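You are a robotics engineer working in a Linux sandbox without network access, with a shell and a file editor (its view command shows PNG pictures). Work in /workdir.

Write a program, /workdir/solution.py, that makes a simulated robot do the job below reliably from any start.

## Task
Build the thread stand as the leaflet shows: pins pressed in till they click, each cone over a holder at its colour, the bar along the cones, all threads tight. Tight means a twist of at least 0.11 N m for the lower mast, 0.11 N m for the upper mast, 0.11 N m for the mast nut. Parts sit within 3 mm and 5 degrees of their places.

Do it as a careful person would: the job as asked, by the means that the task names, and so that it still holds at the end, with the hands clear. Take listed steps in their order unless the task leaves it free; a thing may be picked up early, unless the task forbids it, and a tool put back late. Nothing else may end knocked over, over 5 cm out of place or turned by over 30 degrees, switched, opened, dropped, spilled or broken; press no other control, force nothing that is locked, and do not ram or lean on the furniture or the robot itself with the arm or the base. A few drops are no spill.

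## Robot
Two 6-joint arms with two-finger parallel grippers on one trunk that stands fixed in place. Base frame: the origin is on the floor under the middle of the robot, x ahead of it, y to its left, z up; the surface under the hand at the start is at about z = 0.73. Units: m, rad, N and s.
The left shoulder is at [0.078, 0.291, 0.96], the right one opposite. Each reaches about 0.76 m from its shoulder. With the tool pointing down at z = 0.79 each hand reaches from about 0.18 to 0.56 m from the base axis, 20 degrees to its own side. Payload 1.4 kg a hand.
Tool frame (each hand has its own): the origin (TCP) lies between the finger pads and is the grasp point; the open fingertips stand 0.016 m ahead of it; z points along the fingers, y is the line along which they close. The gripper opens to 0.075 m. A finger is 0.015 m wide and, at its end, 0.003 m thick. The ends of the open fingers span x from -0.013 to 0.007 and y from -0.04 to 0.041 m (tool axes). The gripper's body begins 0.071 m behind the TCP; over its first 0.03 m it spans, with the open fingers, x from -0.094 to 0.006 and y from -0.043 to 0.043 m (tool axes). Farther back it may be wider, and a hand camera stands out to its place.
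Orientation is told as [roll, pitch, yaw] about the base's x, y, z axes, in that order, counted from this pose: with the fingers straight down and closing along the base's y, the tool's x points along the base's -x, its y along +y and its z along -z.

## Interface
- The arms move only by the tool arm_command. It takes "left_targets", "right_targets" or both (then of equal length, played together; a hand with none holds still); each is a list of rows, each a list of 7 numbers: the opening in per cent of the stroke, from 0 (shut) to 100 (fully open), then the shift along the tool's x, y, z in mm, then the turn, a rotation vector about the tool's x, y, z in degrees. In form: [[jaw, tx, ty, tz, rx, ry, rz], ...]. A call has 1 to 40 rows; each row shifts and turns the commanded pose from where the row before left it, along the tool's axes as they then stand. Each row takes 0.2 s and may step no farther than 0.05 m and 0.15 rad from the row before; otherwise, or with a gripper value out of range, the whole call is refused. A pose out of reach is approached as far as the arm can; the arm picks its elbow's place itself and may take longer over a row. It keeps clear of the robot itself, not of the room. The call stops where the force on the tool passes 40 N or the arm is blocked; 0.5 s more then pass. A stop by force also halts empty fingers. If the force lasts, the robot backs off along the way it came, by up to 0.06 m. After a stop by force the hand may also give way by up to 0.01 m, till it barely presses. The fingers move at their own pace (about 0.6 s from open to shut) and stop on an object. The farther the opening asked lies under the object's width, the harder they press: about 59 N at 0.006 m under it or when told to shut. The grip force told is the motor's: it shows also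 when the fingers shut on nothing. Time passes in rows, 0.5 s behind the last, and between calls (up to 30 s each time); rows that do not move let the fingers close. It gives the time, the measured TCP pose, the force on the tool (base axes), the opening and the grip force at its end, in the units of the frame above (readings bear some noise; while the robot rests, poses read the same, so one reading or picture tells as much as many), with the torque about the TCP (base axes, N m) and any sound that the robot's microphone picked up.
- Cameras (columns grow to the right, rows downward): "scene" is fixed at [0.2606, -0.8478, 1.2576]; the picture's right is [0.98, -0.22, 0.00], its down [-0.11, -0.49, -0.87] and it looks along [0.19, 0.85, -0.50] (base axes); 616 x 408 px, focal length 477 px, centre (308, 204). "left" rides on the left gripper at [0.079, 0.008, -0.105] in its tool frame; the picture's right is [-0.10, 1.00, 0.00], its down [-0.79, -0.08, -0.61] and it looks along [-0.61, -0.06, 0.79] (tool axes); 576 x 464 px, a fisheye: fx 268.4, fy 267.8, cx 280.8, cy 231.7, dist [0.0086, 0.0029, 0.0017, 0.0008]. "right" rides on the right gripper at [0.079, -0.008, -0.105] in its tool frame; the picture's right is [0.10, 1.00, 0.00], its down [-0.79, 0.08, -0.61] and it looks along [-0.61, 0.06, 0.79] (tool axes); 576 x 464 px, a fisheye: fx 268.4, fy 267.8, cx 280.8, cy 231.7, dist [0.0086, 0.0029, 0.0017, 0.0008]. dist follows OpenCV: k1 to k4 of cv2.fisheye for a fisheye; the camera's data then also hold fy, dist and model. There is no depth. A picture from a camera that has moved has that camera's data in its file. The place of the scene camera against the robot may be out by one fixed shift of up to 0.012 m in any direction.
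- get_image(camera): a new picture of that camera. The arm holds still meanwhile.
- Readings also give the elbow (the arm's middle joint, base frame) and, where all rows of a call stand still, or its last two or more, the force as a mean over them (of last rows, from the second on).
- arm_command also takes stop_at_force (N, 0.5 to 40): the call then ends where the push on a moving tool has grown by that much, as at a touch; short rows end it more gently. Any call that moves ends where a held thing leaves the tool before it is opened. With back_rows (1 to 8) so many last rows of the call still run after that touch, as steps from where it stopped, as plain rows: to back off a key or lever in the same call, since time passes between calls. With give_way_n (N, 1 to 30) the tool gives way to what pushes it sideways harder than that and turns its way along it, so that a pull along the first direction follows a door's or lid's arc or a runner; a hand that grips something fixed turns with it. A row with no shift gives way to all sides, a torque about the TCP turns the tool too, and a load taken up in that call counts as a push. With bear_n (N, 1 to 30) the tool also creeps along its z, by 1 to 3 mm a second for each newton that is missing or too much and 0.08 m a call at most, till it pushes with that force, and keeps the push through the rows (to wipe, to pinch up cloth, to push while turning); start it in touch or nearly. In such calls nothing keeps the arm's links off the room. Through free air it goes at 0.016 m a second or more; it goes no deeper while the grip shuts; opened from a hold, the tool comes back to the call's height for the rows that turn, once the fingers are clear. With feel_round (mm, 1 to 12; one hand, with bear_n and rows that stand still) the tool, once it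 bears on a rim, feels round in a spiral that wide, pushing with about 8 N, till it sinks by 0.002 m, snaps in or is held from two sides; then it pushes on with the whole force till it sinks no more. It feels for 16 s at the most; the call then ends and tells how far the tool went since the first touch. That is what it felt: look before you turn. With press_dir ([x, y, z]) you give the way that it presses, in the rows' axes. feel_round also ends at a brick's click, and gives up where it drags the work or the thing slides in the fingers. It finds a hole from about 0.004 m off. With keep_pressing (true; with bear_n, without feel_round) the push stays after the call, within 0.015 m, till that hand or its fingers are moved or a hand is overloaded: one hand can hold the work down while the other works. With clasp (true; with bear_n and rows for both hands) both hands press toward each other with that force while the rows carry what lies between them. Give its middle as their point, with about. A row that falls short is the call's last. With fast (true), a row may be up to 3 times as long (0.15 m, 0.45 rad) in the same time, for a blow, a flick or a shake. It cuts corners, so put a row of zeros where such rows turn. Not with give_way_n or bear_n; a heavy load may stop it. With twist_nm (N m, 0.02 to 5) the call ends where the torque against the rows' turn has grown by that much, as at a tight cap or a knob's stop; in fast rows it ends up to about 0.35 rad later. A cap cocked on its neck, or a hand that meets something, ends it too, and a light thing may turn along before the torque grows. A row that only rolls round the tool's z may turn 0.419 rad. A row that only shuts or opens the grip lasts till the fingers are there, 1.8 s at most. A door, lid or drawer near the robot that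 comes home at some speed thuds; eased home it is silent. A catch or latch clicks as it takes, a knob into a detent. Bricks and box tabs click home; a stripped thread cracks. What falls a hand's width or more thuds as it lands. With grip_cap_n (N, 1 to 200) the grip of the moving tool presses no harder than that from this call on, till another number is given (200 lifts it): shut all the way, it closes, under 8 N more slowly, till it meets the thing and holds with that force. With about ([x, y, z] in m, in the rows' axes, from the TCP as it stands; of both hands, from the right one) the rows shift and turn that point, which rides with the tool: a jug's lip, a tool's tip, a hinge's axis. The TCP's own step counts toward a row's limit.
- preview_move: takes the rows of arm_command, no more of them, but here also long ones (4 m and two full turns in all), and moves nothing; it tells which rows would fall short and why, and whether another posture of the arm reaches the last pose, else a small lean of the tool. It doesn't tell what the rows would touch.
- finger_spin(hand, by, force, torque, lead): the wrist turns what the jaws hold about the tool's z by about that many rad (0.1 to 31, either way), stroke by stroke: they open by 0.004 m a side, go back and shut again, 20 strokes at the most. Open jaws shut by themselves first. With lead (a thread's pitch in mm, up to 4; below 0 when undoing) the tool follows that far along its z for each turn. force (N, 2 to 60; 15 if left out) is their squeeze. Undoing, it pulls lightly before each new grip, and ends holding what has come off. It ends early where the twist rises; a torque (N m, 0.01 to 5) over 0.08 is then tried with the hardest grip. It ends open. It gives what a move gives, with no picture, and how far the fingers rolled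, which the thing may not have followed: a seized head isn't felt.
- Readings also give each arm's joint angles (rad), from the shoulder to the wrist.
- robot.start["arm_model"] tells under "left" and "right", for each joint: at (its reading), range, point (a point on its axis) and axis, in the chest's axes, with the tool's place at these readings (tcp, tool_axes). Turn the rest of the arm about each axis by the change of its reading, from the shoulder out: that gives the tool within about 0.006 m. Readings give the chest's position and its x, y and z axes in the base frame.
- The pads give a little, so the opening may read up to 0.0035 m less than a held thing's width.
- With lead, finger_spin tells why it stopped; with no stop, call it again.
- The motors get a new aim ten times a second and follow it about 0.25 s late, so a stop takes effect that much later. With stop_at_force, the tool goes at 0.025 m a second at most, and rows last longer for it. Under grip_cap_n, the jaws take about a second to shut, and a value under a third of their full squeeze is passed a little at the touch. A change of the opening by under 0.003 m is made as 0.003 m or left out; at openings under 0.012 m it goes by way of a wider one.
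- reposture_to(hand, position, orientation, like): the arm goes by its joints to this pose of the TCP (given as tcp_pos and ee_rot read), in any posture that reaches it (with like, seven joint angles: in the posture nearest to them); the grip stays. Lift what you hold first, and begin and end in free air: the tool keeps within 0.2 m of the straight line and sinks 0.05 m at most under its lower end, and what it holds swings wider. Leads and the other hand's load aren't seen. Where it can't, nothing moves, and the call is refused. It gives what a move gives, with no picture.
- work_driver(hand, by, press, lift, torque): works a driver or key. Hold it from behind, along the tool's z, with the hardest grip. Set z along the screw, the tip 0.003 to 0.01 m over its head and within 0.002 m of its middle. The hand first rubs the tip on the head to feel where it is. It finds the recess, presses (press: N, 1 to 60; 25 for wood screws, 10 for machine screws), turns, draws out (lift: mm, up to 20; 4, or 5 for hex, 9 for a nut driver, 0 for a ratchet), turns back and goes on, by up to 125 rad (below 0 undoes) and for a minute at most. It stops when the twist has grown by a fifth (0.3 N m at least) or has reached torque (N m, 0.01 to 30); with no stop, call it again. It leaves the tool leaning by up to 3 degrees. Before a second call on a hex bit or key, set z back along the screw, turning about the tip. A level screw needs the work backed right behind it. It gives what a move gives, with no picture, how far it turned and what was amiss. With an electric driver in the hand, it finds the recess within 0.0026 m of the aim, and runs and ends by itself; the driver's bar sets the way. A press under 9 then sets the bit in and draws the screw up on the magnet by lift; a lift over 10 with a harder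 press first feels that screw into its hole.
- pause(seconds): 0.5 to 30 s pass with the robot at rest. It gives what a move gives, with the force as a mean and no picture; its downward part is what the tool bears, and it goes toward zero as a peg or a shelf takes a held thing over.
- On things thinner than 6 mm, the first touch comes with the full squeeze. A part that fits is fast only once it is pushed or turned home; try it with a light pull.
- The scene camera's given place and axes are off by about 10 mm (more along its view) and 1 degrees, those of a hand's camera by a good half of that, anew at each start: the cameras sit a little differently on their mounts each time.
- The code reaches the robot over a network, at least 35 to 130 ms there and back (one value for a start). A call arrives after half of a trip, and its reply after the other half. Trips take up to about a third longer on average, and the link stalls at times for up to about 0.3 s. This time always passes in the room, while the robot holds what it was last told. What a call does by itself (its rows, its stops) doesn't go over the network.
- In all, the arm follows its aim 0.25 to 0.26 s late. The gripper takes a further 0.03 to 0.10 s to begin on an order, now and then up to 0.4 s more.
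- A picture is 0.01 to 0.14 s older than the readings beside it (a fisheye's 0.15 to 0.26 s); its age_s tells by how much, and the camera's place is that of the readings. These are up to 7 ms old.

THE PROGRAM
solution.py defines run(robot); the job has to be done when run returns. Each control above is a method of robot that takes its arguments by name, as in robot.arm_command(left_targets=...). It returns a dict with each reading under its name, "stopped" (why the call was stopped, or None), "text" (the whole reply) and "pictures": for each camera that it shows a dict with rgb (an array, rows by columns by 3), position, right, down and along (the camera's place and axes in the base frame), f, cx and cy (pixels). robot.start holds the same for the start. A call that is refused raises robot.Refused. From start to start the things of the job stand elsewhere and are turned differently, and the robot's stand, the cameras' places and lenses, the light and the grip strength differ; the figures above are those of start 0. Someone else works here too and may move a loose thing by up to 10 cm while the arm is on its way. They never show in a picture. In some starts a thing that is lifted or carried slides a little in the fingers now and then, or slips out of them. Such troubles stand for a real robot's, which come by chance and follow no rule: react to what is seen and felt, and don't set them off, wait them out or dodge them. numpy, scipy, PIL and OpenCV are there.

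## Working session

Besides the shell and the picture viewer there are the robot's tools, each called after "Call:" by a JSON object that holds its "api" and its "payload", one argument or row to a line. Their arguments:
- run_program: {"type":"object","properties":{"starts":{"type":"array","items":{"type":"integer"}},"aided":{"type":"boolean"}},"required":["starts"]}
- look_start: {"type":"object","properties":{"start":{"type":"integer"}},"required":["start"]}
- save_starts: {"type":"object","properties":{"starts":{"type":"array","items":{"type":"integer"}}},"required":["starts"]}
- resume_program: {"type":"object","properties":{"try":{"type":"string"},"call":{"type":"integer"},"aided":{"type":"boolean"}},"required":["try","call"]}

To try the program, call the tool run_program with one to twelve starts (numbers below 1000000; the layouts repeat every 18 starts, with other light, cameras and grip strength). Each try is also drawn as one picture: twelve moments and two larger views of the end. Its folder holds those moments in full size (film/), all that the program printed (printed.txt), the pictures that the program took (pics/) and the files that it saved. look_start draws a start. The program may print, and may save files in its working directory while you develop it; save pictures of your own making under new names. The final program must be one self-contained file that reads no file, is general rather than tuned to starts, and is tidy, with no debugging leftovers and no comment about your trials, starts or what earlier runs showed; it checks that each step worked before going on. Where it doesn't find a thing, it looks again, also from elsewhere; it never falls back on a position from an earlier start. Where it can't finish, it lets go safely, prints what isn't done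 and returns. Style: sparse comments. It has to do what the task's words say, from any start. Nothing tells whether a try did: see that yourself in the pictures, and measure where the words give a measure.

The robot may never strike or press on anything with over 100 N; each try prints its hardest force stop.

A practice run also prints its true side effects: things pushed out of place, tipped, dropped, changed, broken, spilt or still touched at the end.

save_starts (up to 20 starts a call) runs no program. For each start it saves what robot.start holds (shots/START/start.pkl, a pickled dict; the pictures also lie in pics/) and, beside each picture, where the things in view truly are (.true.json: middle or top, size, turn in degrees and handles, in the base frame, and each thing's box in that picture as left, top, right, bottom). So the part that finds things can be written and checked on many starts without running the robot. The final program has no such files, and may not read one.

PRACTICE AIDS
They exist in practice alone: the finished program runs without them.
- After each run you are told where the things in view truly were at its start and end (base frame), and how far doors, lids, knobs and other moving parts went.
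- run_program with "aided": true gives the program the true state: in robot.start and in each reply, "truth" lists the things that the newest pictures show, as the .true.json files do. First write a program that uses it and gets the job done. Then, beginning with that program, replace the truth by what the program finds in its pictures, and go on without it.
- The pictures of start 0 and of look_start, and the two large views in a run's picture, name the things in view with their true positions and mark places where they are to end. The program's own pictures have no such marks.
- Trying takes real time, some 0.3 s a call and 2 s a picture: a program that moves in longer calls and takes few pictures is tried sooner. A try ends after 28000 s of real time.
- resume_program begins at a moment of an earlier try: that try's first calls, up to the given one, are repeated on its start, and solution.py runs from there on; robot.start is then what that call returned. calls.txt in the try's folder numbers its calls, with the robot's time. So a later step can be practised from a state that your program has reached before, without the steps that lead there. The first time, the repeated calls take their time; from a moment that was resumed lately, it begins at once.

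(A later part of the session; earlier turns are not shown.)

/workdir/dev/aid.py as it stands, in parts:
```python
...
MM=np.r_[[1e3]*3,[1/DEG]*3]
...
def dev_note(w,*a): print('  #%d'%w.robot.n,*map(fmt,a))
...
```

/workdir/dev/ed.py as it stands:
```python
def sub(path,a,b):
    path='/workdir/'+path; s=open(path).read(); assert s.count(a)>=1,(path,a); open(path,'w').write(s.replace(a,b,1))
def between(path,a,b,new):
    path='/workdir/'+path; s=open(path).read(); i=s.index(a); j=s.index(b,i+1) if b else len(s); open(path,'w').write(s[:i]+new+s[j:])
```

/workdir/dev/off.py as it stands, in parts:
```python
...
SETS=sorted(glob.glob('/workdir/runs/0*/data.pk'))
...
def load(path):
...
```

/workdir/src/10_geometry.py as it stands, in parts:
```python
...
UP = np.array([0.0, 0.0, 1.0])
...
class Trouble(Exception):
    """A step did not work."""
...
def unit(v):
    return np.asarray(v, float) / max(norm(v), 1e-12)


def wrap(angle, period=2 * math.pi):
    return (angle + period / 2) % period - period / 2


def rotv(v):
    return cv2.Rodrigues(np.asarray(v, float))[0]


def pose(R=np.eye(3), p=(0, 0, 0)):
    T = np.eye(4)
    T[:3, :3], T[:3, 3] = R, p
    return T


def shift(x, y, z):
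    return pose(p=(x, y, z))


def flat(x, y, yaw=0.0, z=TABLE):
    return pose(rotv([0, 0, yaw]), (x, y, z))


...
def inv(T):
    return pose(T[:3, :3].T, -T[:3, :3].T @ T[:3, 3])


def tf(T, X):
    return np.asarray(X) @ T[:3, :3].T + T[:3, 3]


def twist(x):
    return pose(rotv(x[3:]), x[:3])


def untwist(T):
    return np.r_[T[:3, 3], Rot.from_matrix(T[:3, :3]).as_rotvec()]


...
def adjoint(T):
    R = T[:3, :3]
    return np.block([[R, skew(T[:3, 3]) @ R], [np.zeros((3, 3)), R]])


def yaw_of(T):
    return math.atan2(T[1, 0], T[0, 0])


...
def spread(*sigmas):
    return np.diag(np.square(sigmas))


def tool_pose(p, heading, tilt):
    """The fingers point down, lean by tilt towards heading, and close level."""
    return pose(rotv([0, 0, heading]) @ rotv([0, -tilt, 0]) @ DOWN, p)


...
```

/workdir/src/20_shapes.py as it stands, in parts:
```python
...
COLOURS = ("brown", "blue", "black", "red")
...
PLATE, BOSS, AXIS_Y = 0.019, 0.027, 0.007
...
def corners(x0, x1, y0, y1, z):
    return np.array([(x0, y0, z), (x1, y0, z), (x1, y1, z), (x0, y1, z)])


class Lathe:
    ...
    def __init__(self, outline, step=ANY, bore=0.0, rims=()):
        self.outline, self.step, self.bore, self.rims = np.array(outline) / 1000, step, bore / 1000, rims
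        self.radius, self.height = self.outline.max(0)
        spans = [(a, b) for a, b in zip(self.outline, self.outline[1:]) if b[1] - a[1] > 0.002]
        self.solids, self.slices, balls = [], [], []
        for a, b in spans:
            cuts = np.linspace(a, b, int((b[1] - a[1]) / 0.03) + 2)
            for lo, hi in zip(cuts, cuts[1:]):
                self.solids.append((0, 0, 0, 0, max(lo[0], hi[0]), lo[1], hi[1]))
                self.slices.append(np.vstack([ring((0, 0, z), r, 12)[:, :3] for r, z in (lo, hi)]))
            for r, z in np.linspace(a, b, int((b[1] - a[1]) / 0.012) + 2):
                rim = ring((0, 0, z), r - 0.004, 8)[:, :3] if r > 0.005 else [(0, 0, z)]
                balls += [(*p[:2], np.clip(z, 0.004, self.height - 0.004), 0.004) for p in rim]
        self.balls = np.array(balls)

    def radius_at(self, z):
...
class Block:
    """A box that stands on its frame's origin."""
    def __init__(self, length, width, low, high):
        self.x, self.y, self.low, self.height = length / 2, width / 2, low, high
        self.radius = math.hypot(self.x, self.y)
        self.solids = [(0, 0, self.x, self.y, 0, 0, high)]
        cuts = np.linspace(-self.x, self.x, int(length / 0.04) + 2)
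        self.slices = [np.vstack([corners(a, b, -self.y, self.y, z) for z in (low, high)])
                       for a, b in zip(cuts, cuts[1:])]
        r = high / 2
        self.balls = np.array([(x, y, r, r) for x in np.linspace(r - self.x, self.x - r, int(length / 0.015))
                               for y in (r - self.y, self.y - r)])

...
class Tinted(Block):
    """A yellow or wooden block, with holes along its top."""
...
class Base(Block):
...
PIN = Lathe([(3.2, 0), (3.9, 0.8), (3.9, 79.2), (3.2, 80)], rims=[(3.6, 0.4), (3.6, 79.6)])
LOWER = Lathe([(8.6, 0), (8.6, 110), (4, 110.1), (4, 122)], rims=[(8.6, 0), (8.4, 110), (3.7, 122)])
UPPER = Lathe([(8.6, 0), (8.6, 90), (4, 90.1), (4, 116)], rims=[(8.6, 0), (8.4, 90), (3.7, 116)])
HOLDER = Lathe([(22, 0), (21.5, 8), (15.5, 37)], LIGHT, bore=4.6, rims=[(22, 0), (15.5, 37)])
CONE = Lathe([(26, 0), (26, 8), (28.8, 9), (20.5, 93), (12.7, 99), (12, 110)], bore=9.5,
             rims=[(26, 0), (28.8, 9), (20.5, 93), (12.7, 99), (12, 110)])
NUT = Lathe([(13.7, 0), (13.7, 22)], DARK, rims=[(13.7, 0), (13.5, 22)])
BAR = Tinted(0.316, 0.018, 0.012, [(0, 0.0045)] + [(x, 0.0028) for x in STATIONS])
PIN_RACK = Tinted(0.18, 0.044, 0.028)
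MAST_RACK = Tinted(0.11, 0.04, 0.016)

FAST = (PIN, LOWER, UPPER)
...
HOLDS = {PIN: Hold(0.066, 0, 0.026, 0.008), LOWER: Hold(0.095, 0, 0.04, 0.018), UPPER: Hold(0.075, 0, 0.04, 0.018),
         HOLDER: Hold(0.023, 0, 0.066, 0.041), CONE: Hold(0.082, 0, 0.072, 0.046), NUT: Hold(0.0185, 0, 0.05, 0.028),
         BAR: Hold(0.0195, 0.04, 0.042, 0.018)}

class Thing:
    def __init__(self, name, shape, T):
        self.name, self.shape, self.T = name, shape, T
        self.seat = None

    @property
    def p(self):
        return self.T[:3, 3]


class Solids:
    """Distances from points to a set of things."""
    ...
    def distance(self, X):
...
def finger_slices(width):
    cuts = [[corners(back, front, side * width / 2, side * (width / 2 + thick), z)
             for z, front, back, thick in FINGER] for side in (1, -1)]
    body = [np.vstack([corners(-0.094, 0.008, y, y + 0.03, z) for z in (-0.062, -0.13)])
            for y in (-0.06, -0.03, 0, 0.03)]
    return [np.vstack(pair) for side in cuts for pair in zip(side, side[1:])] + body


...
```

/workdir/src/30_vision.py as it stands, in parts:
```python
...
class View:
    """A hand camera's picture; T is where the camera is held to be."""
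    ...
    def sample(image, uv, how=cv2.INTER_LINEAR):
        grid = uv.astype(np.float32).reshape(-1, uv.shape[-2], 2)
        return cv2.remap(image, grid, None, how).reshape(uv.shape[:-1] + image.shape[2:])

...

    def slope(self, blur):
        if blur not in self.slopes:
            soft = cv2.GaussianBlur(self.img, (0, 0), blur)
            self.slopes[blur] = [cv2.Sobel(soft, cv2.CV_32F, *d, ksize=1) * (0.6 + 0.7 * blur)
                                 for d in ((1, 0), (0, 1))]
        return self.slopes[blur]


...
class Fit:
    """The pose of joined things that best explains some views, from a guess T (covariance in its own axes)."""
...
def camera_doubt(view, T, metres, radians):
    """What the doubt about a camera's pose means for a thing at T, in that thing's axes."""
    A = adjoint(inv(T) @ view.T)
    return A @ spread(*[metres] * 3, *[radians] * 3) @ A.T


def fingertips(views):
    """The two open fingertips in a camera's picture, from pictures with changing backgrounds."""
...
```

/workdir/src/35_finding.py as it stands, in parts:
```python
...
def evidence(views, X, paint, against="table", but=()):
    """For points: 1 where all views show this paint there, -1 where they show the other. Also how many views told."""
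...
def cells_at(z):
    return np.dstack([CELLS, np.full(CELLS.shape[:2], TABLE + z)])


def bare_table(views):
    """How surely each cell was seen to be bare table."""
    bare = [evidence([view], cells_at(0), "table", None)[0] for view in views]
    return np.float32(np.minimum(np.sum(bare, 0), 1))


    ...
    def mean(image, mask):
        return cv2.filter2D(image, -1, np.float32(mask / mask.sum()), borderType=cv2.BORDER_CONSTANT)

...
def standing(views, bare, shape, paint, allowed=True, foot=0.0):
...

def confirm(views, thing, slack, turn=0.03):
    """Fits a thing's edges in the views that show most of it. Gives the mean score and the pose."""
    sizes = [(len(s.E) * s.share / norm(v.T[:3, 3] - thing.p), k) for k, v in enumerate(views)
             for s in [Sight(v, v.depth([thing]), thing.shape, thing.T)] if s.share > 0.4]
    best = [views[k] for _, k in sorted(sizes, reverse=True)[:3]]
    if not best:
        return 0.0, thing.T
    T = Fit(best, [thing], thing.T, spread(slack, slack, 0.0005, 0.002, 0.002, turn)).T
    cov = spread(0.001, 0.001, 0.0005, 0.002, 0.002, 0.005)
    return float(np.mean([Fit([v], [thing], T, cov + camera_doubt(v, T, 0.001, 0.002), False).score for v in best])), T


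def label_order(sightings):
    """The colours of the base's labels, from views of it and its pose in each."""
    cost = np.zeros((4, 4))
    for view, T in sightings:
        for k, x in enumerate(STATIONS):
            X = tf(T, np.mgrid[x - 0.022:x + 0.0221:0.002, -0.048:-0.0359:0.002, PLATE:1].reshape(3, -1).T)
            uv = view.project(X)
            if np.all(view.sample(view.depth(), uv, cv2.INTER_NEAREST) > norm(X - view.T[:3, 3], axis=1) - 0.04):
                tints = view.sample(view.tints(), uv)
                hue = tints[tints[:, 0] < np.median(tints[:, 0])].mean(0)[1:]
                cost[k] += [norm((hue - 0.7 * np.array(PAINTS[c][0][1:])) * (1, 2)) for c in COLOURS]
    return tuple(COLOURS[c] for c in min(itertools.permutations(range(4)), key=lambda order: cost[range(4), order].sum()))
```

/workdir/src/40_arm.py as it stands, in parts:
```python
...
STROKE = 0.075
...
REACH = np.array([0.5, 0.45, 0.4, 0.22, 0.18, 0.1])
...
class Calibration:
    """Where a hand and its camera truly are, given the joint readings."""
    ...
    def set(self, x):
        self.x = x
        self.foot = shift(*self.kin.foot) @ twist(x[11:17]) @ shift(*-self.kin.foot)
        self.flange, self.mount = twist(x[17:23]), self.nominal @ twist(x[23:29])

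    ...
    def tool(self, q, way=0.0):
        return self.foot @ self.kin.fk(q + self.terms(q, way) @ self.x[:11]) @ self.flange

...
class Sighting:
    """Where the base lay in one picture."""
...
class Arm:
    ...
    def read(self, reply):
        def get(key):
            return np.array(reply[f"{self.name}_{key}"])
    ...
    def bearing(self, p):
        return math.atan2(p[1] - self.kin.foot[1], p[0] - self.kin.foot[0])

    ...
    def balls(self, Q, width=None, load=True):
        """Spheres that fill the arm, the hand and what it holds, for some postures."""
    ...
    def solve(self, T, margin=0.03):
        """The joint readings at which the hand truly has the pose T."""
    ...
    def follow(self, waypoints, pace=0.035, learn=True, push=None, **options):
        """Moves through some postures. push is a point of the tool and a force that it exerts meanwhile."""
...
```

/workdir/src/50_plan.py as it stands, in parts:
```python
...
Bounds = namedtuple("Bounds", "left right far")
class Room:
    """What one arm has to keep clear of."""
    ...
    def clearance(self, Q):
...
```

```bash
cd /workdir
python3 - <<'EOF'
import sys; sys.path.insert(0,'dev')
from ed import *
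sub('src/20_shapes.py','MAST_RACK = Tinted(0.11, 0.04, 0.016)','MAST_RACK = Tinted(0.11, 0.05, 0.014)')
sub('src/20_shapes.py','''class Thing:
    def __init__(self, name, shape, T):
        self.name, self.shape, self.T = name, shape, T
        self.seat = None
''','''# What is on the table: name, shape, paint, number.
Kind = namedtuple("Kind", "name shape paint count")
KINDS = {kind.name: kind for kind in [
    *(Kind(f"{colour} thread cone", CONE, colour, 1) for colour in COLOURS),
    Kind("thread guide bar", BAR, "yellow", 1), Kind("pin block", PIN_RACK, "wood", 1),
    Kind("peg board", MAST_RACK, "wood", 1), Kind("lower mast", LOWER, "dark", 1),
    Kind("upper mast", UPPER, "steel", 1), Kind("spool pin", PIN, "steel", 4),
    Kind("cone holder", HOLDER, "cream", 4), Kind("mast nut", NUT, "dark", 1)]}
MAST_SLOTS = ("peg board", (-0.03, 0.03), 0.016)
SLOTS = {PIN: ("pin block", (-0.066, -0.022, 0.022, 0.066), 0.006), LOWER: MAST_SLOTS, UPPER: MAST_SLOTS}


class Thing:
    """Something at the pose T; seat is its pose in the base's frame once it is part of the stand."""

    def __init__(self, name, shape, T):
        self.name, self.shape, self.T = name, shape, T
        self.seat = None
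''')
sub('src/20_shapes.py','''class Thing:
    """Something''','''class Thing:
    """Something''')
EOF
sed -i 's/BAR: Hold(0.0195, 0.04, 0.042, 0.018)}\n\n\n#/X/' src/20_shapes.py
cat > src/60_job.py <<'EOF'


# ---------------------------------------------------------------- moving and looking

# Where a hand goes for an overview: x, y to its own side, z, heading to its own side, tilt.
SURVEY = ((0.27, 0.12, 1.01, -0.1, 0.05), (0.4, 0.12, 1.05, -0.1, 0.55), (0.39, 0.33, 1.05, 0.05, 0.5),
          (0.28, 0.33, 1.02, 0.25, 0.05))
UNSEEN = Thing("unseen parts", Block(0.7, 1.3, 0, 0.15), flat(0.52, 0))


class Worker:
    def __init__(self, robot):
        self.robot = robot
        self.arms = self.left, self.right = Arm(robot, "left"), Arm(robot, "right")
        self.base = Thing("cone stand base", Base(), flat(0.6, 0, math.pi / 2))
        self.things, self.sightings, self.ground, self.unsure = [], [], None, True
        X, r = self.left.balls(self.left.q)
        self.bounds = Bounds(max(0.47, (X[0, :, 1] + r).max() + 0.01), -0.6, 0.55)

    def other(self, arm):
        return self.right if arm is self.left else self.left

    def room(self, arm, but=(), alone=False, **hand):
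        things = [t for t in self.things if t not in but] + [UNSEEN] * self.unsure
        return Room(arm, None if alone else self.other(arm), things, self.bounds, **hand)

    def go(self, arm, q):
        route = None if q is None else self.room(arm).route(q)
        if route is None:
            raise Trouble(f"the {arm.name} hand has no free way")
        if not arm.follow(route, 0.025 if arm.held else 0.04):
            raise Trouble(f"the {arm.name} arm was stopped on its way")

    def rest(self, arm):
        side = np.sign(arm.kin.foot[1])
        p, heading = np.array([0.33, 0.35 * side, 1.03]), 0.15 * side
        if arm.held:
            p[2] += 0.02
        q = arm.solve(tool_pose(p, heading, 0.4))
        if np.abs(q - arm.q).max() > 0.1:
            self.go(arm, q)

    def look(self, arm):
        view = View(self.robot.get_image(camera=arm.name)["pictures"][arm.name])
        view.arm, view.q, view.way = arm, arm.q, arm.way
        view.hands = [(a, a.q, a.way, a.width, a.held, a.grip) for a in self.arms]
        for a in self.arms:
            if a.held:
                a.held.T = a.T @ a.grip
        self.cover(view)
        return view

    def cover(self, view):
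        """Poses a view by the newest calibration, and notes what hides what in it."""
        view.T, view.covers = view.arm.cal.tool(view.q, view.way) @ view.arm.cal.mount, []
        places = {thing: thing.T for thing in self.things}
        for arm, q, way, width, held, grip in view.hands:
            view.cover("hand", arm.cal.tool(q, way), finger_slices(width))
            if held:
                places[held] = arm.cal.tool(q, way) @ grip
        for thing, T in places.items():
            view.cover(thing, T, thing.shape.slices)

    def survey(self, offset=0.0):
        """Pictures of the whole work area from high up."""
        views = []
        for arm in self.arms:
            if arm.held:
                continue
            self.rest(self.other(arm))
            side, arm.jaw = np.sign(arm.kin.foot[1]), STROKE
            for x, y, z, heading, tilt in SURVEY:
                for lift in (0, 0.06):
                    p = (x + offset / 2 - lift, (y - offset) * side, z + lift)
                    q = arm.solve(tool_pose(p, (heading + 3 * offset) * side, tilt + lift))
                    if q is not None and self.room(arm).clearance(q)[0] > 0.03:
                        self.go(arm, q)
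                        views.append(self.look(arm))
                        break
        return views

    def refit(self, thing, view, slack=0.003, turn=0.02, doubt=1.0):
        """Fits a resting thing near where it is held to be; the base is fitted with what is fast in it."""
        things = [thing] + [t for t in self.things if thing is self.base and t.seat is not None and t.shape in FAST]
        cov = level_spread(thing.T, slack, 0.0002, 0.001, turn)
        return Fit([view], things, thing.T, cov + camera_doubt(view, thing.T, 0.001 * doubt, 0.004 * doubt))

    def move_base(self, T):
        self.base.T = flat(*T[:2, 3], yaw_of(T))
        for thing in self.things:
            if thing.seat is not None:
                thing.T = self.base.T @ thing.seat

    def find_base(self):
        """Finds the base in an overview and takes a first measure of the arms' errors from it."""
        for offset in (0, 0.07, -0.05):
            self.things, found = [], []
            for view in self.survey(offset):
                for _, T in itertools.islice(standing([view], bare_table([view]), self.base.shape, "plate"), 1):
                    fits = []
                    for yaw in (0, math.pi):
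                        self.base.T = flat(*T[:2, 3], yaw_of(T) % math.pi + yaw)
                        fits.append(self.refit(self.base, view, 0.006, 0.03, 5))
                    found.append((view, fits))
                view.forget()
            way = int(np.argmax([sum(fits[k].score ** 4 * fits[k].count for _, fits in found) for k in (0, 1)]))
            found = [(view, fits[way]) for view, fits in found if fits[way].score > 0.5 and fits[way].count > 150]
            dev_note(self, "base", [(v.arm.name[0], round(f.score, 2), f.count) for v, f in found])  #dev
            if {view.arm for view, _ in found} == set(self.arms):
                break
        else:
            raise Trouble("the base isn't in sight")
        for view, fit in found:
            self.base.T = fit.T
        self.base.shape.order = label_order([(view, fit.T) for view, fit in found])
        self.things, self.sightings = [self.base], [Sighting(view, fit, 0) for view, fit in found]
        self.move_base(calibrate(self.arms, self.sightings)[0])
        far = tf(self.base.T, corners(-0.195, 0.195, -0.055, 0.055, 0))[:, 0].max() + 0.04
        self.bounds = self.bounds._replace(far=max(far, self.bounds.far))

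    def calibration_looks(self, arm, count):
        """Postures with the base in view that tell most about the arm's errors."""
        rng, room, found = np.random.default_rng(len(self.sightings)), self.room(arm), []
        for _ in range(500):
            aim = tf(self.base.T, (rng.uniform(-0.1, 0.1), rng.uniform(-0.04, 0.04), PLATE))
            T = tool_pose(aim, arm.bearing(aim) + rng.uniform(-1.4, 1.4), rng.uniform(0, 0.8))
            T = T @ twist([0, 0, 0, rng.uniform(-0.25, 0.25), 0, 0])
            ray = T[:3, :3] @ (-0.4, 0, 0.92)
            T[:3, 3] = aim - ray * (rng.uniform(0.87, 1.0) - aim[2]) / max(-ray[2], 0.45)
            q = arm.solve(T, 0.1) if ray[2] < -0.45 else None
            if q is not None and room.clearance(q)[0] > 0.04:
                camera, J = arm.cal.camera(q, 0)
                found.append((q, np.diag([1000] * 3 + [300] * 3) @ adjoint(inv(camera)) @ J))
        H, chosen = np.diag(Calibration.SIGMA ** -2), []
        for _ in range(min(count, len(found))):
            cov = np.linalg.inv(H)
            q, J = found.pop(int(np.argmax([np.linalg.det(np.eye(6) + J @ cov @ J.T) for _, J in found])))
            H += J.T @ J
            chosen.append(q)
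        while chosen:
            yield chosen.pop(int(np.argmin(np.abs(np.array(chosen) - arm.q) @ REACH)))

    def calibrate(self, count, doubt):
        """Looks at the base from many sides to learn the arms' errors."""
        group, fresh = len(self.sightings), []
        for arm in self.arms:
            self.rest(self.other(arm))
            arm.jaw, views = STROKE, []
            for q in self.calibration_looks(arm, count):
                self.go(arm, q)
                views.append(self.look(arm))
                fit = self.refit(self.base, views[-1], 0.004, doubt=doubt)
                views[-1].forget()
                if fit.score > 0.5 and fit.count > 100:
                    fresh.append(Sighting(views[-1], fit, group))
            if sum(s.view.arm is arm for s in fresh) < 0.6 * count:
                raise Trouble("the base isn't where it was")
            if arm.cal.tips is None:
                arm.cal.tips = fingertips(views)
        place = calibrate(self.arms, self.sightings + fresh)[group]
        dev_note(self, "misfits", np.array([s.misfit for s in self.sightings + fresh]))  #dev
        if np.percentile([s.misfit for s in fresh], 75) > 8:
            raise Trouble("the base has moved meanwhile")
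        self.sightings += fresh
        self.move_base(place)
        self.base.shape.order = label_order([(s.view, s.view.T @ s.seen) for s in self.sightings])

    def count(self, name):
        return sum(t.name == name for t in self.things)

    def admit(self, views, kind, T, slack):
        """Adds a thing to those known if its edges show near the pose T."""
        if self.count(kind.name) >= kind.count:
            return
        thing = Thing(kind.name, kind.shape, T)
        score, found = confirm(views, thing, slack)
        thing.T = rested(found, T)
        core = tf(thing.T, thing.shape.core)
        fair = 0.38 if kind.paint == "wood" else 0.48
        if score > fair and all(Solids([t]).distance(core).min() > 0 for t in self.things if t.shape in HOLDS):
            if kind.paint != "steel" or evidence(views, core, "dark", None)[0].mean() < 0.4:
                self.things.append(thing)
                dev_found(self, thing, score)  #dev
                for view in views:
                    self.cover(view)

    def list_things(self, views):
        """Finds the racks and the parts that are neither in the stand nor in a hand."""
        racks = [t for t in self.things if t.shape in (PIN_RACK, MAST_RACK)]
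        self.things = [t for t in self.things if t is self.base or t.seat is not None or t in (self.left.held, self.right.held)]
        for view in views:
            self.cover(view)
        bare = bare_table(views)
        self.locate_base(views, bare)
        for kind in KINDS.values():
            if kind.shape in SLOTS:
                rack, places, foot = SLOTS[kind.shape]
                for T in [t.T @ shift(x, 0, foot) for t in self.things if t.name == rack for x in places]:
                    self.admit(views, kind, T, 0.003)
            elif self.count(kind.name) < kind.count:
                allowed = Solids(self.things).distance(cells_at(0.005)) > 0.005
                for _, T in itertools.islice(standing(views, bare, kind.shape, kind.paint, allowed), kind.count + 4):
                    self.admit(views, kind, T, 0.007)
            self.things += [t for t in racks if t.name == kind.name and not self.count(t.name)]

    def locate_base(self, views, bare):
        score, T = confirm(views, self.base, 0.004, 0.02)
        if score < 0.45:
            fast = [t for t in self.things if t.seat is not None]
            for view in views:
                view.covers = [c for c in view.covers if c[1] is not self.base and c[1] not in fast]
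            for _, T in itertools.islice(standing(views, bare, self.base.shape, "plate"), 1):
                self.move_base(flat(*T[:2, 3], yaw_of(self.base.T) + wrap(yaw_of(T) - yaw_of(self.base.T), math.pi)))
            for view in views:
                self.cover(view)
            score, T = confirm(views, self.base, 0.01, 0.05)
        dev_note(self, "base found", score, untwist(inv(self.base.T) @ T) * MM)  #dev
        if score < 0.35:
            raise Trouble("the base isn't in sight")
        self.move_base(T)
        for view in views:
            self.cover(view)

    def missing(self):
        return [kind.name for kind in KINDS.values() if self.count(kind.name) < kind.count]

    def take_stock(self):
        """Looks where everything is, and again from elsewhere while something is missing."""
        views = []
        for offset in (0, 0.07, -0.05):
            views = views[-8:] + self.survey(offset)
            self.list_things(views)
            dev_note(self, "missing", self.missing())  #dev
            if not self.missing():
                break
        if self.ground is None:
            X = np.vstack([tf(t.T, t.shape.balls[:, :3]) for t in self.things])
            self.ground = cv2.convexHull(np.float32(X[:, :2]))
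            self.bounds = Bounds(max(self.bounds.left, X[:, 1].max() + 0.07), min(X[:, 1].min() - 0.08, -0.6),
                                 max(self.bounds.far, X[:, 0].max() + 0.03))
        self.unsure = False

    def check_things(self, view):
        """Makes sure that the view shows no bare table where a thing should be."""
        for thing in self.things:
            paint = KINDS[thing.name].paint if thing.name in KINDS else None
            if paint not in (None, "steel") and thing.shape is not LOWER and thing.seat is None \
                    and thing not in (self.left.held, self.right.held) and norm(thing.p - view.T[:3, 3]) < 0.45:
                seen, told = evidence([view], tf(thing.T, thing.shape.core), paint, but=[thing])
                if told.sum() >= 2 and seen.sum() / told.sum() < -0.25:
                    raise Trouble(f"the {thing.name} has been moved")
EOF
python3 - <<'EOF'
import sys; sys.path.insert(0,'dev')
from ed import *
sub('src/10_geometry.py','''def tool_pose(''','''def level_spread(T, slack, height, lean, turn):
    """The covariance of a pose that is free mainly along the table, in its own axes."""
    A = np.kron(np.eye(2), T[:3, :3].T)
    return A @ spread(slack, slack, height, lean, lean, turn) @ A.T


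def rested(T, like):
    """The pose T at the height and lean of another."""
    turn = yaw_of(T @ inv(like))
    return pose(rotv([0, 0, turn]) @ like[:3, :3], (T[0, 3], T[1, 3], like[2, 3]))


def tool_pose(''')
sub('src/20_shapes.py','''        self.balls = np.array(balls)
''','''        self.balls, self.core = np.array(balls), np.outer([0.3, 0.45, 0.6], self.height * UP)
''')
sub('src/20_shapes.py','''        r = high / 2
''','''        r, self.core = high / 2, np.array([(share * self.x, 0, 0.7 * high) for share in (-0.7, -0.1, 0.1, 0.7)])
''')
sub('src/30_vision.py','''    def slope(self, blur):''','''    def forget(self):
        self.slopes, self.tinted = {}, None

    def slope(self, blur):''')
sub('src/35_finding.py','''spread(slack, slack, 0.0005, 0.002, 0.002, turn)).T
    cov = spread(0.001, 0.001, 0.0005, 0.002, 0.002, 0.005)''','''level_spread(thing.T, slack, 0.0005, 0.002, turn)).T
    cov = level_spread(T, 0.001, 0.0005, 0.002, 0.005)''')
sub('src/35_finding.py','''            if np.all(view.sample(view.depth(), uv, cv2.INTER_NEAREST) > norm(X - view.T[:3, 3], axis=1) - 0.04):''','''            if np.all(view.sample(depth, uv, cv2.INTER_NEAREST) > norm(X - view.T[:3, 3], axis=1) - 0.04):''')
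sub('src/35_finding.py','''    for view, T in sightings:
''','''    for view, T in sightings:
        depth = view.depth()
''')
sub('src/35_finding.py','''for c in COLOURS]
    return tuple''','''for c in COLOURS]
        view.forget()
    return tuple''')
s=open('/workdir/src/20_shapes.py').read().replace('0.018)}\n\n\n# What is on','0.018)}\n\n# What is on'); open('/workdir/src/20_shapes.py','w').write(s)
EOF
cat >> dev/aid.py <<'EOF'
def dev_found(w,thing,score):
    tr=[t for t in getattr(w.robot,'known',{}).values() if t['name']==thing.name]
    e=min([norm(np.array(t['centre'][:2])-thing.p[:2]) for t in tr]+[9.999])
    print('   ',thing.name[:9],'%.2f'%score,thing.p*1e3//1,'%.0f'%(e*1e3),end=';')
EOF
cat > dev/t25.py <<'EOF'
exec(open('/workdir/dev/off.py').read())
class R: n=0
for f in SETS:
    d=load(f); w=d['w']; V=d['sv']; t0=time.time(); w.robot=R(); w.robot.known={k:dict(name={'pin rack':'pin block','mast rack':'peg board'}.get(t.name,t.name),centre=t.p) for k,t in enumerate(d['things'])}
    for v in V: v.hands=[h+(None,None) for h in v.hands]
    w.things=[w.base]; w.unsure=False; B=w.base.T
    if len(sys.argv)>1:
        w.base.shape=Base(); w.survey=lambda o:V
        for a in w.arms: a.cal.set(a.cal.MEAN); a.cal.tips=None
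        w.things=[]
        for v in V: w.cover(v)
        w.find_base(); print(w.base.shape.order,untwist(inv(B)@w.base.T)*MM,np.array([s.misfit for s in w.sightings]),'%.1f'%(time.time()-t0)); continue
    import io,contextlib,re
    o=io.StringIO()
    with contextlib.redirect_stdout(o): w.list_things(V)
    L=re.findall(r'([a-z ]+) (0\.\d\d) \[[^]]*\] (\d+);',o.getvalue())
    print(f.split('/')[-2],o.getvalue().split('\n')[0][5:60],' '.join(f'{a.strip()[:3]}{b[2:]}:{c}' for a,b,c in L),w.missing(),'%.1f'%(time.time()-t0))
    for v in d['sv']+d['cv']:
        v.hands=[h+(None,None) if len(h)==4 else h for h in v.hands]; w.cover(v)
        try: w.check_things(v)
        except Trouble as e: print('   false alarm',e)
EOF
sed -i 's/for v in d\[.sv.\]+d\[.cv.\]: revive(v); w.cover(v)/for v in d["sv"]+d["cv"]: revive(v); v.hands=[h+(None,None) if len(h)==4 else h for h in v.hands]; w.cover(v)/' dev/off.py
sed -i '/for v in V: v.hands=/d' dev/t25.py
python3 dev/t25.py; python3 dev/t25.py base
```

```text
025_start18 base found 0.79 [-1.38  0.63 -0.23  0.03  0.05 -0.14] bro80:5 blu82:4 bla77:3 red85:5 thr89:2 pin62:2 peg57:1 low56:60 spo77:3 spo77:2 spo67:3 spo62:3 con71:3 con81:3 con72:3 con72:4 mas75:9999 ['upper mast'] 6.5
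025_start23 base found 0.77 [ 0.29 -1.7  -0.6   0.02 -0.02  0.06] bro68:1 blu83:2 bla73:1 red82:2 thr89:2 pin55:4 peg51:4 low57:60 spo76:3 spo75:3 spo70:3 spo72:4 con75:3 con72:4 con76:2 con71:5 mas77:9999 ['upper mast'] 6.4
026_start19 base found 0.83 [ 0.24  1.2  -0.67 -0.01 -0.06  0.02] bro66:6 blu82:4 bla70:4 red76:5 thr78:3 pin60:4 peg49:3 low81:1 upp64:2 spo81:4 spo66:3 spo75:4 spo71:4 con75:4 con75:5 con71:4 con69:4 mas65:9999 [] 7.6
026_start20 base found 0.81 [ 0.26 -0.77 -0.57  0.04 -0.02  0.  ] bro74:1 blu83:0 bla82:1 red80:2 thr84:1 pin57:2 peg51:1 low84:2 upp61:2 spo79:2 spo77:2 spo68:1 spo60:2 con74:2 con74:1 con72:3 con76:1 mas80:9999 [] 6.7
026_start21 base found 0.78 [-0.61  2.97 -0.88 -0.03 -0.    0.03] bro65:1 blu82:1 bla69:1 red77:1 thr77:2 pin61:3 peg56:5 low56:59 spo82:3 spo78:3 spo73:3 spo69:3 con70:4 con70:3 con74:2 con68:5 mas70:2 ['upper mast'] 5.8
026_start22 base found 0.79 [ 0.03 -0.85 -0.14  0.03  0.01  0.03] bro72:4 blu86:2 bla80:3 red80:4 thr80:1 pin50:1 peg44:1 low78:2 upp58:1 spo73:1 spo73:1 spo67:1 spo62:2 con68:1 con65:1 con73:1 con75:1 mas72:9999 [] 7.0
026_start25 base found 0.80 [ 0.05 -1.68  0.25  0.01  0.09  0.01] bro82:4 blu82:3 bla79:2 red87:4 thr82:1 pin54:1 peg44:1 low53:61 spo62:1 spo63:2 spo61:3 spo59:3 con78:0 con79:1 con77:1 con70:3 mas80:2 ['upper mast'] 6.7
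026_start26 base found 0.89 [ 1.03  1.64 -1.26 -0.02  0.01  0.01] bro83:4 blu84:5 bla82:5 red83:7 thr81:3 pin55:3 spo77:1 spo70:1 spo66:2 spo62:2 con75:3 con72:3 con70:3 con75:4 mas80:2 ['peg board', 'lower mast', 'upper mast'] 6.2
026_start29 base found 0.77 [-1.37 -0.51 -0.28 -0.    0.03 -0.01] bro72:2 blu84:2 bla81:1 red77:2 thr81:2 pin49:4 spo79:2 spo70:4 spo54:4 spo51:4 con70:3 con67:4 con69:4 con69:4 mas74:9999 ['peg board', 'lower mast', 'upper mast'] 6.8
026_start35 base found 0.81 [ 1.15  0.58 -0.21 -0.03 -0.07  0.08] bro68:1 blu79:0 bla61:2 red75:1 thr87:2 pin52:3 spo72:2 spo75:4 spo74:2 spo69:3 con74:3 con71:3 con72:2 con69:4 mas73:9999 ['peg board', 'lower mast', 'upper mast'] 6.6
  #0 base [('l', np.float64(0.64), 316)]
  #0 base [('l', np.float64(0.64), 316)]
  #0 base [('l', np.float64(0.64), 316)]Traceback (most recent call last):
  File "/workdir/dev/t25.py", line 11, in <module>
    w.find_base(); print(w.base.shape.order,untwist(inv(B)@w.base.T)*MM,np.array([s.misfit for s in w.sightings]),'%.1f'%(time.time()-t0)); continue
    ~~~~~~~~~~~^^
  File "/workdir/src/60_job.py", line 112, in find_base
    raise Trouble("the base isn't in sight")
Trouble: the base isn't in sight
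```

```bash
cd /workdir; python3 - <<'EOF'
import sys; sys.path.insert(0,'dev')
from ed import *
between('src/60_job.py','        thing = Thing(kind.name, kind.shape, T)','    def list_things','''        thing = Thing(kind.name, kind.shape, T)
        score, found = confirm(views, thing, slack)
        thing.T = rested(found, T)
        core = tf(thing.T, thing.shape.core)
        if kind.paint == "steel":
            painted = evidence(views, core, "dark", None)[0].mean() < 0.4
        else:
            painted = evidence(views, core, kind.paint)[0].mean() > 0.2
        apart = all(Solids([t]).distance(core).min() > 0 for t in self.things if t.shape in HOLDS)
        if score > (0.3 if kind.paint == "wood" else 0.48) and painted and apart:
            self.things.append(thing)
            dev_found(self, thing, score)  #dev
            for view in views:
                self.cover(view)

''')
sub('src/35_finding.py','def confirm(views, thing, slack, turn=0.03):','def confirm(views, thing, slack):')
sub('src/35_finding.py','''    T = Fit(best, [thing], thing.T, level_spread(thing.T, slack, 0.0005, 0.002, turn)).T''','''    turn = slack / max(norm(thing.shape.balls[:, :3] @ thing.T[:2, :3].T, axis=1).max(), 0.05)
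    T = Fit(best, [thing], thing.T, level_spread(thing.T, slack, 0.0005, 0.002, turn)).T''')
sub('src/60_job.py','confirm(views, self.base, 0.004, 0.02)','confirm(views, self.base, 0.004)')
sub('src/60_job.py','confirm(views, self.base, 0.01, 0.05)','confirm(views, self.base, 0.01)')
EOF
cat > dev/t26.py <<'EOF'
exec(open('/workdir/dev/off.py').read())
for f in SETS[:3]:
    d=load(f); w=d['w']; V=d['sv']; w.things=[]; B=w.base.T; w.base.shape=Base(); tr=[inv(v.T)@B for v in V]
    for a in w.arms: a.cal.set(a.cal.MEAN)
    for v,t in zip(V,tr):
        w.cover(v); Tt=v.T@t
        for s,T in itertools.islice(standing([v], bare_table([v]), w.base.shape, "plate"), 1):
            w.base.T=flat(*T[:2,3],yaw_of(Tt)+wrap(yaw_of(T)-yaw_of(Tt),math.pi)); fit=w.refit(w.base,v,.006,.03,5)
            print('%.2f'%s,untwist(inv(Tt)@w.base.T)*MM,'%.2f'%fit.score,fit.count,untwist(inv(Tt)@fit.T)*MM)
EOF
python3 dev/t26.py
```

```text
0.22 [79.06 20.18  9.1   0.66  1.76  2.37] 0.48 236 [78.23 13.84 11.07  0.4   0.86 -0.55]
0.49 [11.56 17.39  8.18  0.21  1.8  -2.16] 0.64 316 [ 3.24  5.69  6.14  0.41  2.14 -1.98]
0.44 [27.15 38.31 24.31 -1.37  1.89 -2.67] 0.38 316 [31.88 23.53 20.07 -1.25  1.24 -1.38]
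0.34 [16.17 50.8  31.65 -1.49  1.95 -1.81] 0.39 238 [38.17 35.68 26.82 -1.69  0.74 -0.13]
0.24 [-23.63  50.1   33.5   -2.69  -3.24   3.07] 0.35 220 [-32.92  48.08  33.2   -2.79  -2.77   2.85]
0.40 [-19.54  39.64  30.7   -2.94  -3.07   3.52] 0.28 316 [-7.44 37.26 32.32 -3.14 -3.64  3.9 ]
0.43 [-33.5   40.33  32.39  -3.75  -0.67   1.38] 0.32 316 [-40.18  32.84  27.1   -3.51  -0.11  -0.7 ]
0.35 [-5.77 51.71 34.76 -3.85 -0.38 -0.89] 0.41 225 [-21.53  33.58  39.43  -5.2    0.67  -0.38]
0.22 [30.05 34.41 18.02 -1.91 -0.56  1.77] 0.45 237 [-0.24 27.98 18.53 -1.89  0.49 -0.5 ]
0.46 [ 1.63 26.39 15.69 -1.91 -1.53  1.77] 0.73 316 [ 0.94  1.66  3.66 -1.06 -1.29  1.61]
0.46 [ 2.63 18.37  7.25 -1.54 -2.06  2.75] 0.73 316 [ 3.4   5.05  5.84 -1.02 -1.44  2.1 ]
0.22 [-60.63  26.93   9.29  -1.52  -1.35   2.92] 0.43 214 [-46.49   7.55   6.28  -1.36  -2.18   2.48]
0.26 [-42.55  24.62  12.44   0.04  -0.77  -0.56] 0.52 272 [-27.08  16.77  13.55  -0.04  -0.89   1.34]
0.49 [-3.35 17.92  7.68 -0.45  0.43  0.1 ] 0.72 316 [-4.18  2.94  4.71 -0.6   0.87 -0.74]
0.49 [-17.79  21.05  10.34  -0.6    0.03   0.99] 0.63 316 [-17.1    7.48   9.64  -0.56   0.16  -0.06]
0.22 [23.22 41.65 22.42 -0.53 -1.16 -2.36] 0.79 179 [-11.99   9.21   7.83  -1.06   1.25  -1.22]
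0.28 [-64.4   -2.95   6.12   1.98   0.42  -0.98] 0.56 244 [-3.78 -3.69  1.84  1.76 -2.53 -2.74]
0.47 [-13.54  -1.52   5.7    1.85   1.42   1.37] 0.82 316 [-2.09  0.68 -1.01  0.05  0.34  0.32]
0.45 [-20.38   2.49  -0.2    1.78   2.01   3.49] 0.76 256 [-3.11 -4.71  0.26  0.83  0.76  1.58]
0.46 [-6.99 -3.46  2.54  1.95  1.23  1.49] 0.77 316 [-2.23 -4.88 -0.98  1.08  0.59  0.97]
0.37 [-28.89  -6.43   9.05   0.09   2.09  -0.63] 0.75 263 [ 0.46 -0.06 -0.51  0.18 -0.24 -0.05]
0.45 [ 3.79 -0.67 10.52  0.49  1.93  2.39] 0.82 316 [ 0.47  1.89 -0.49  0.1   0.18  0.24]
0.46 [23.1  -3.5  16.14  1.52  1.56  0.77] 0.55 316 [ 0.46 -4.58  7.08 -0.17  2.24  1.85]
0.37 [ 13.6  -11.42  16.6    1.55   1.74  -0.11] 0.73 298 [ 0.95  0.22 -2.53  0.41 -0.16  0.21]
```

```bash
cd /workdir; python3 - <<'EOF'
import sys; sys.path.insert(0,'dev')
from ed import *
between('src/60_job.py','    def find_base(self):','        for view, fit in found:\n            self.base.T','''    def spot_base(self, view):
        """The base's fits, either way round, in a view whose pose is only roughly known."""
        for _, T in itertools.islice(standing([view], bare_table([view]), self.base.shape, "plate"), 1):
            for yaw in (0, math.pi):
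                guess = flat(*T[:2, 3], yaw_of(T) % math.pi + yaw)
                for scale in (1, 0.7, 0.4):
                    ray = np.r_[unit(tf(inv(guess), view.T[:3, 3])), 0, 0, 0]
                    cov = spread(0.012, 0.004, 0.002, 0.04, 0.035, 0.03) + np.outer(ray, ray) * 0.03 ** 2
                    fit = Fit([view], [self.base], guess, cov * scale ** 2)
                    guess = fit.T
                yield fit
        view.forget()

    def find_base(self):
        """Finds the base in an overview and takes a first measure of the arms' errors from it."""
        for offset in (0, 0.07, -0.05):
            self.things = []
            found = [(view, fits) for view in self.survey(offset) for fits in [list(self.spot_base(view))] if fits]
            way = int(np.argmax([sum(fits[k].score ** 4 * fits[k].count for _, fits in found) for k in (0, 1)]))
            dev_note(self, "base", " ".join("%s%.2f/%.2f" % (v.arm.name[0], f[way].score, f[1 - way].score) for v, f in found))  #dev
            found = [(view, fits[way]) for view, fits in found if fits[way].score > 0.6 and fits[way].count > 150]
            if {view.arm for view, _ in found} == set(self.arms):
                break
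        else:
            raise Trouble("the base isn't in sight")
''')
EOF
python3 dev/t25.py base;  python3 dev/t25.py | cut -c1-250 | sed 's/base found.*\] bro/bro/'
```

```text
  #0 base l0.52/0.37 l0.77/0.42 l0.78/0.45 l0.80/0.47 r0.63/0.38 r0.83/0.36 r0.80/0.42 r0.76/0.38
('brown', 'blue', 'black', 'red') [-3.21 -6.27  0.    0.    0.   -0.28] [ 0.7   1.38  2.   16.75  1.24  1.28  1.46] 7.4
  #0 base l0.80/0.37 l0.83/0.44 l0.79/0.52 l0.48/0.44 r0.67/0.38 r0.77/0.45 r0.77/0.44 r0.45/0.34
('brown', 'blue', 'black', 'red') [ 3.93 -0.08  0.    0.    0.    0.54] [0.94 0.59 0.24 0.95 0.53 0.22] 7.1
  #0 base l0.75/0.38 l0.83/0.44 l0.81/0.44 l0.80/0.51 r0.75/0.50 r0.82/0.44 r0.80/0.44 r0.73/0.48
('brown', 'blue', 'black', 'red') [-0.71 -1.82  0.    0.    0.    0.53] [1.18 0.58 0.67 0.65 0.61 0.2  0.37 0.29] 7.3
  #0 base l0.40/0.34 l0.79/0.43 l0.78/0.38 l0.77/0.49 r0.57/0.38 r0.80/0.34 r0.81/0.40 r0.82/0.38
('brown', 'blue', 'black', 'red') [ 2.97 -7.5   0.    0.    0.    0.59] [0.28 0.46 1.3  0.45 1.03 1.73] 7.2
  #0 base l0.57/0.43 l0.86/0.42 l0.87/0.46 l0.84/0.47 r0.68/0.38 r0.79/0.45 r0.69/0.41 r0.64/0.45
('brown', 'blue', 'black', 'red') [ 2.71 -0.14  0.    0.    0.   -0.16] [0.32 0.32 0.24 0.48 1.11 2.12 1.67] 6.7
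  #0 base l0.50/0.37 l0.76/0.46 l0.78/0.61 l0.77/0.62 r0.79/0.37 r0.82/0.44 r0.81/0.44 r0.52/0.26
('brown', 'blue', 'black', 'red') [-4.03 -0.85  0.    0.    0.    0.17] [1.89 1.33 5.03 0.28 0.43 0.12] 7.8
  #0 base l0.80/0.39 l0.80/0.39 l0.80/0.42 l0.82/0.44 r0.41/0.32 r0.74/0.37 r0.63/0.32 r0.76/0.42
('brown', 'blue', 'black', 'red') [-3.07 -1.87  0.    0.    0.    0.11] [1.84 0.95 3.21 2.42 0.64 1.68 0.5 ] 7.6
  #0 base l0.50/0.30 l0.86/0.44 l0.81/0.42 l0.82/0.45 r0.85/0.42 r0.88/0.43 r0.86/0.47 r0.41/0.33
('brown', 'blue', 'black', 'red') [ 7.31 -2.66  0.    0.    0.   -0.84] [0.48 0.36 0.37 1.58 0.76 0.16] 7.5
  #0 base l0.76/0.42 l0.76/0.50 l0.76/0.50 r0.54/0.39 r0.81/0.43 r0.81/0.44 r0.85/0.45
('brown', 'blue', 'black', 'red') [8.37 0.66 0.   0.   0.   0.95] [7.8  3.17 1.34 0.66 0.41 0.64] 7.0
  #0 base l0.57/0.40 l0.84/0.42 l0.88/0.41 l0.83/0.46 r0.73/0.41 r0.81/0.45 r0.73/0.42 r0.70/0.42
('brown', 'blue', 'black', 'red') [ 1.85 -1.62  0.    0.    0.   -0.18] [0.87 0.65 0.16 0.9  0.75 0.8  0.74] 6.6
025_start18 bro80:5 blu82:4 bla76:3 red85:5 thr88:2 pin62:2 peg57:1 low87:1 upp75:1 spo76:3 spo77:2 spo67:3 spo62:3 con71:3 con81:3 con72:3 con71:4 mas75:9999 [] 7.3
025_start23 bro69:1 blu83:2 bla73:1 red82:2 thr89:2 pin55:4 peg51:4 low86:5 upp76:2 spo76:3 spo75:3 spo70:3 spo72:4 con75:3 con72:4 con76:2 con71:5 mas78:9999 [] 7.5
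026_start19 bro66:6 blu82:4 bla69:4 red76:5 thr79:3 pin60:4 peg50:2 low81:1 upp64:2 spo82:4 spo66:3 spo76:4 spo71:4 con75:4 con75:5 con71:4 con69:4 mas65:9999 [] 7.5
026_start20 bro74:1 blu83:0 bla82:1 red80:2 thr84:1 pin57:2 peg51:1 low84:2 upp61:2 spo79:2 spo78:2 spo68:2 spo60:2 con74:2 con74:1 con72:3 con76:1 mas81:9999 [] 7.6
026_start21 bro65:1 blu83:1 bla69:1 red77:1 thr77:2 pin61:3 peg56:5 low88:3 upp75:4 spo82:3 spo78:3 spo73:3 spo69:3 con70:4 con70:3 con75:2 con68:5 mas70:2 [] 7.4
026_start22 bro72:4 blu86:2 bla81:3 red79:4 thr80:1 pin49:1 peg45:1 low81:1 upp58:1 spo73:1 spo73:1 spo68:1 spo62:2 con68:1 con66:1 con73:1 con75:1 mas75:9999 [] 7.3
026_start25 bro82:4 blu82:3 bla79:2 red87:4 thr82:1 pin54:1 peg52:0 low81:1 upp68:2 spo62:1 spo62:2 spo60:3 spo59:3 con77:1 con79:1 con77:1 con70:3 mas79:2 [] 7.4
026_start26 bro83:5 blu84:5 bla82:5 red83:7 thr82:3 pin55:3 peg52:2 low85:3 upp73:2 spo77:1 spo70:1 spo67:2 spo62:2 con75:3 con72:3 con71:3 con75:4 mas80:2 [] 7.8
026_start29 bro72:2 blu84:2 bla81:1 red77:2 thr81:2 pin48:4 peg38:3 low79:5 upp61:3 spo82:2 spo70:4 spo54:4 spo50:4 con70:3 con67:4 con69:4 con69:4 mas74:9999 [] 7.9
026_start35 bro68:1 blu79:0 bla62:2 red75:1 thr87:2 pin52:3 peg50:5 low87:2 upp68:4 spo73:2 spo76:4 spo75:2 spo68:3 con74:3 con71:3 con72:2 con69:4 mas73:9999 [] 7.9
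```

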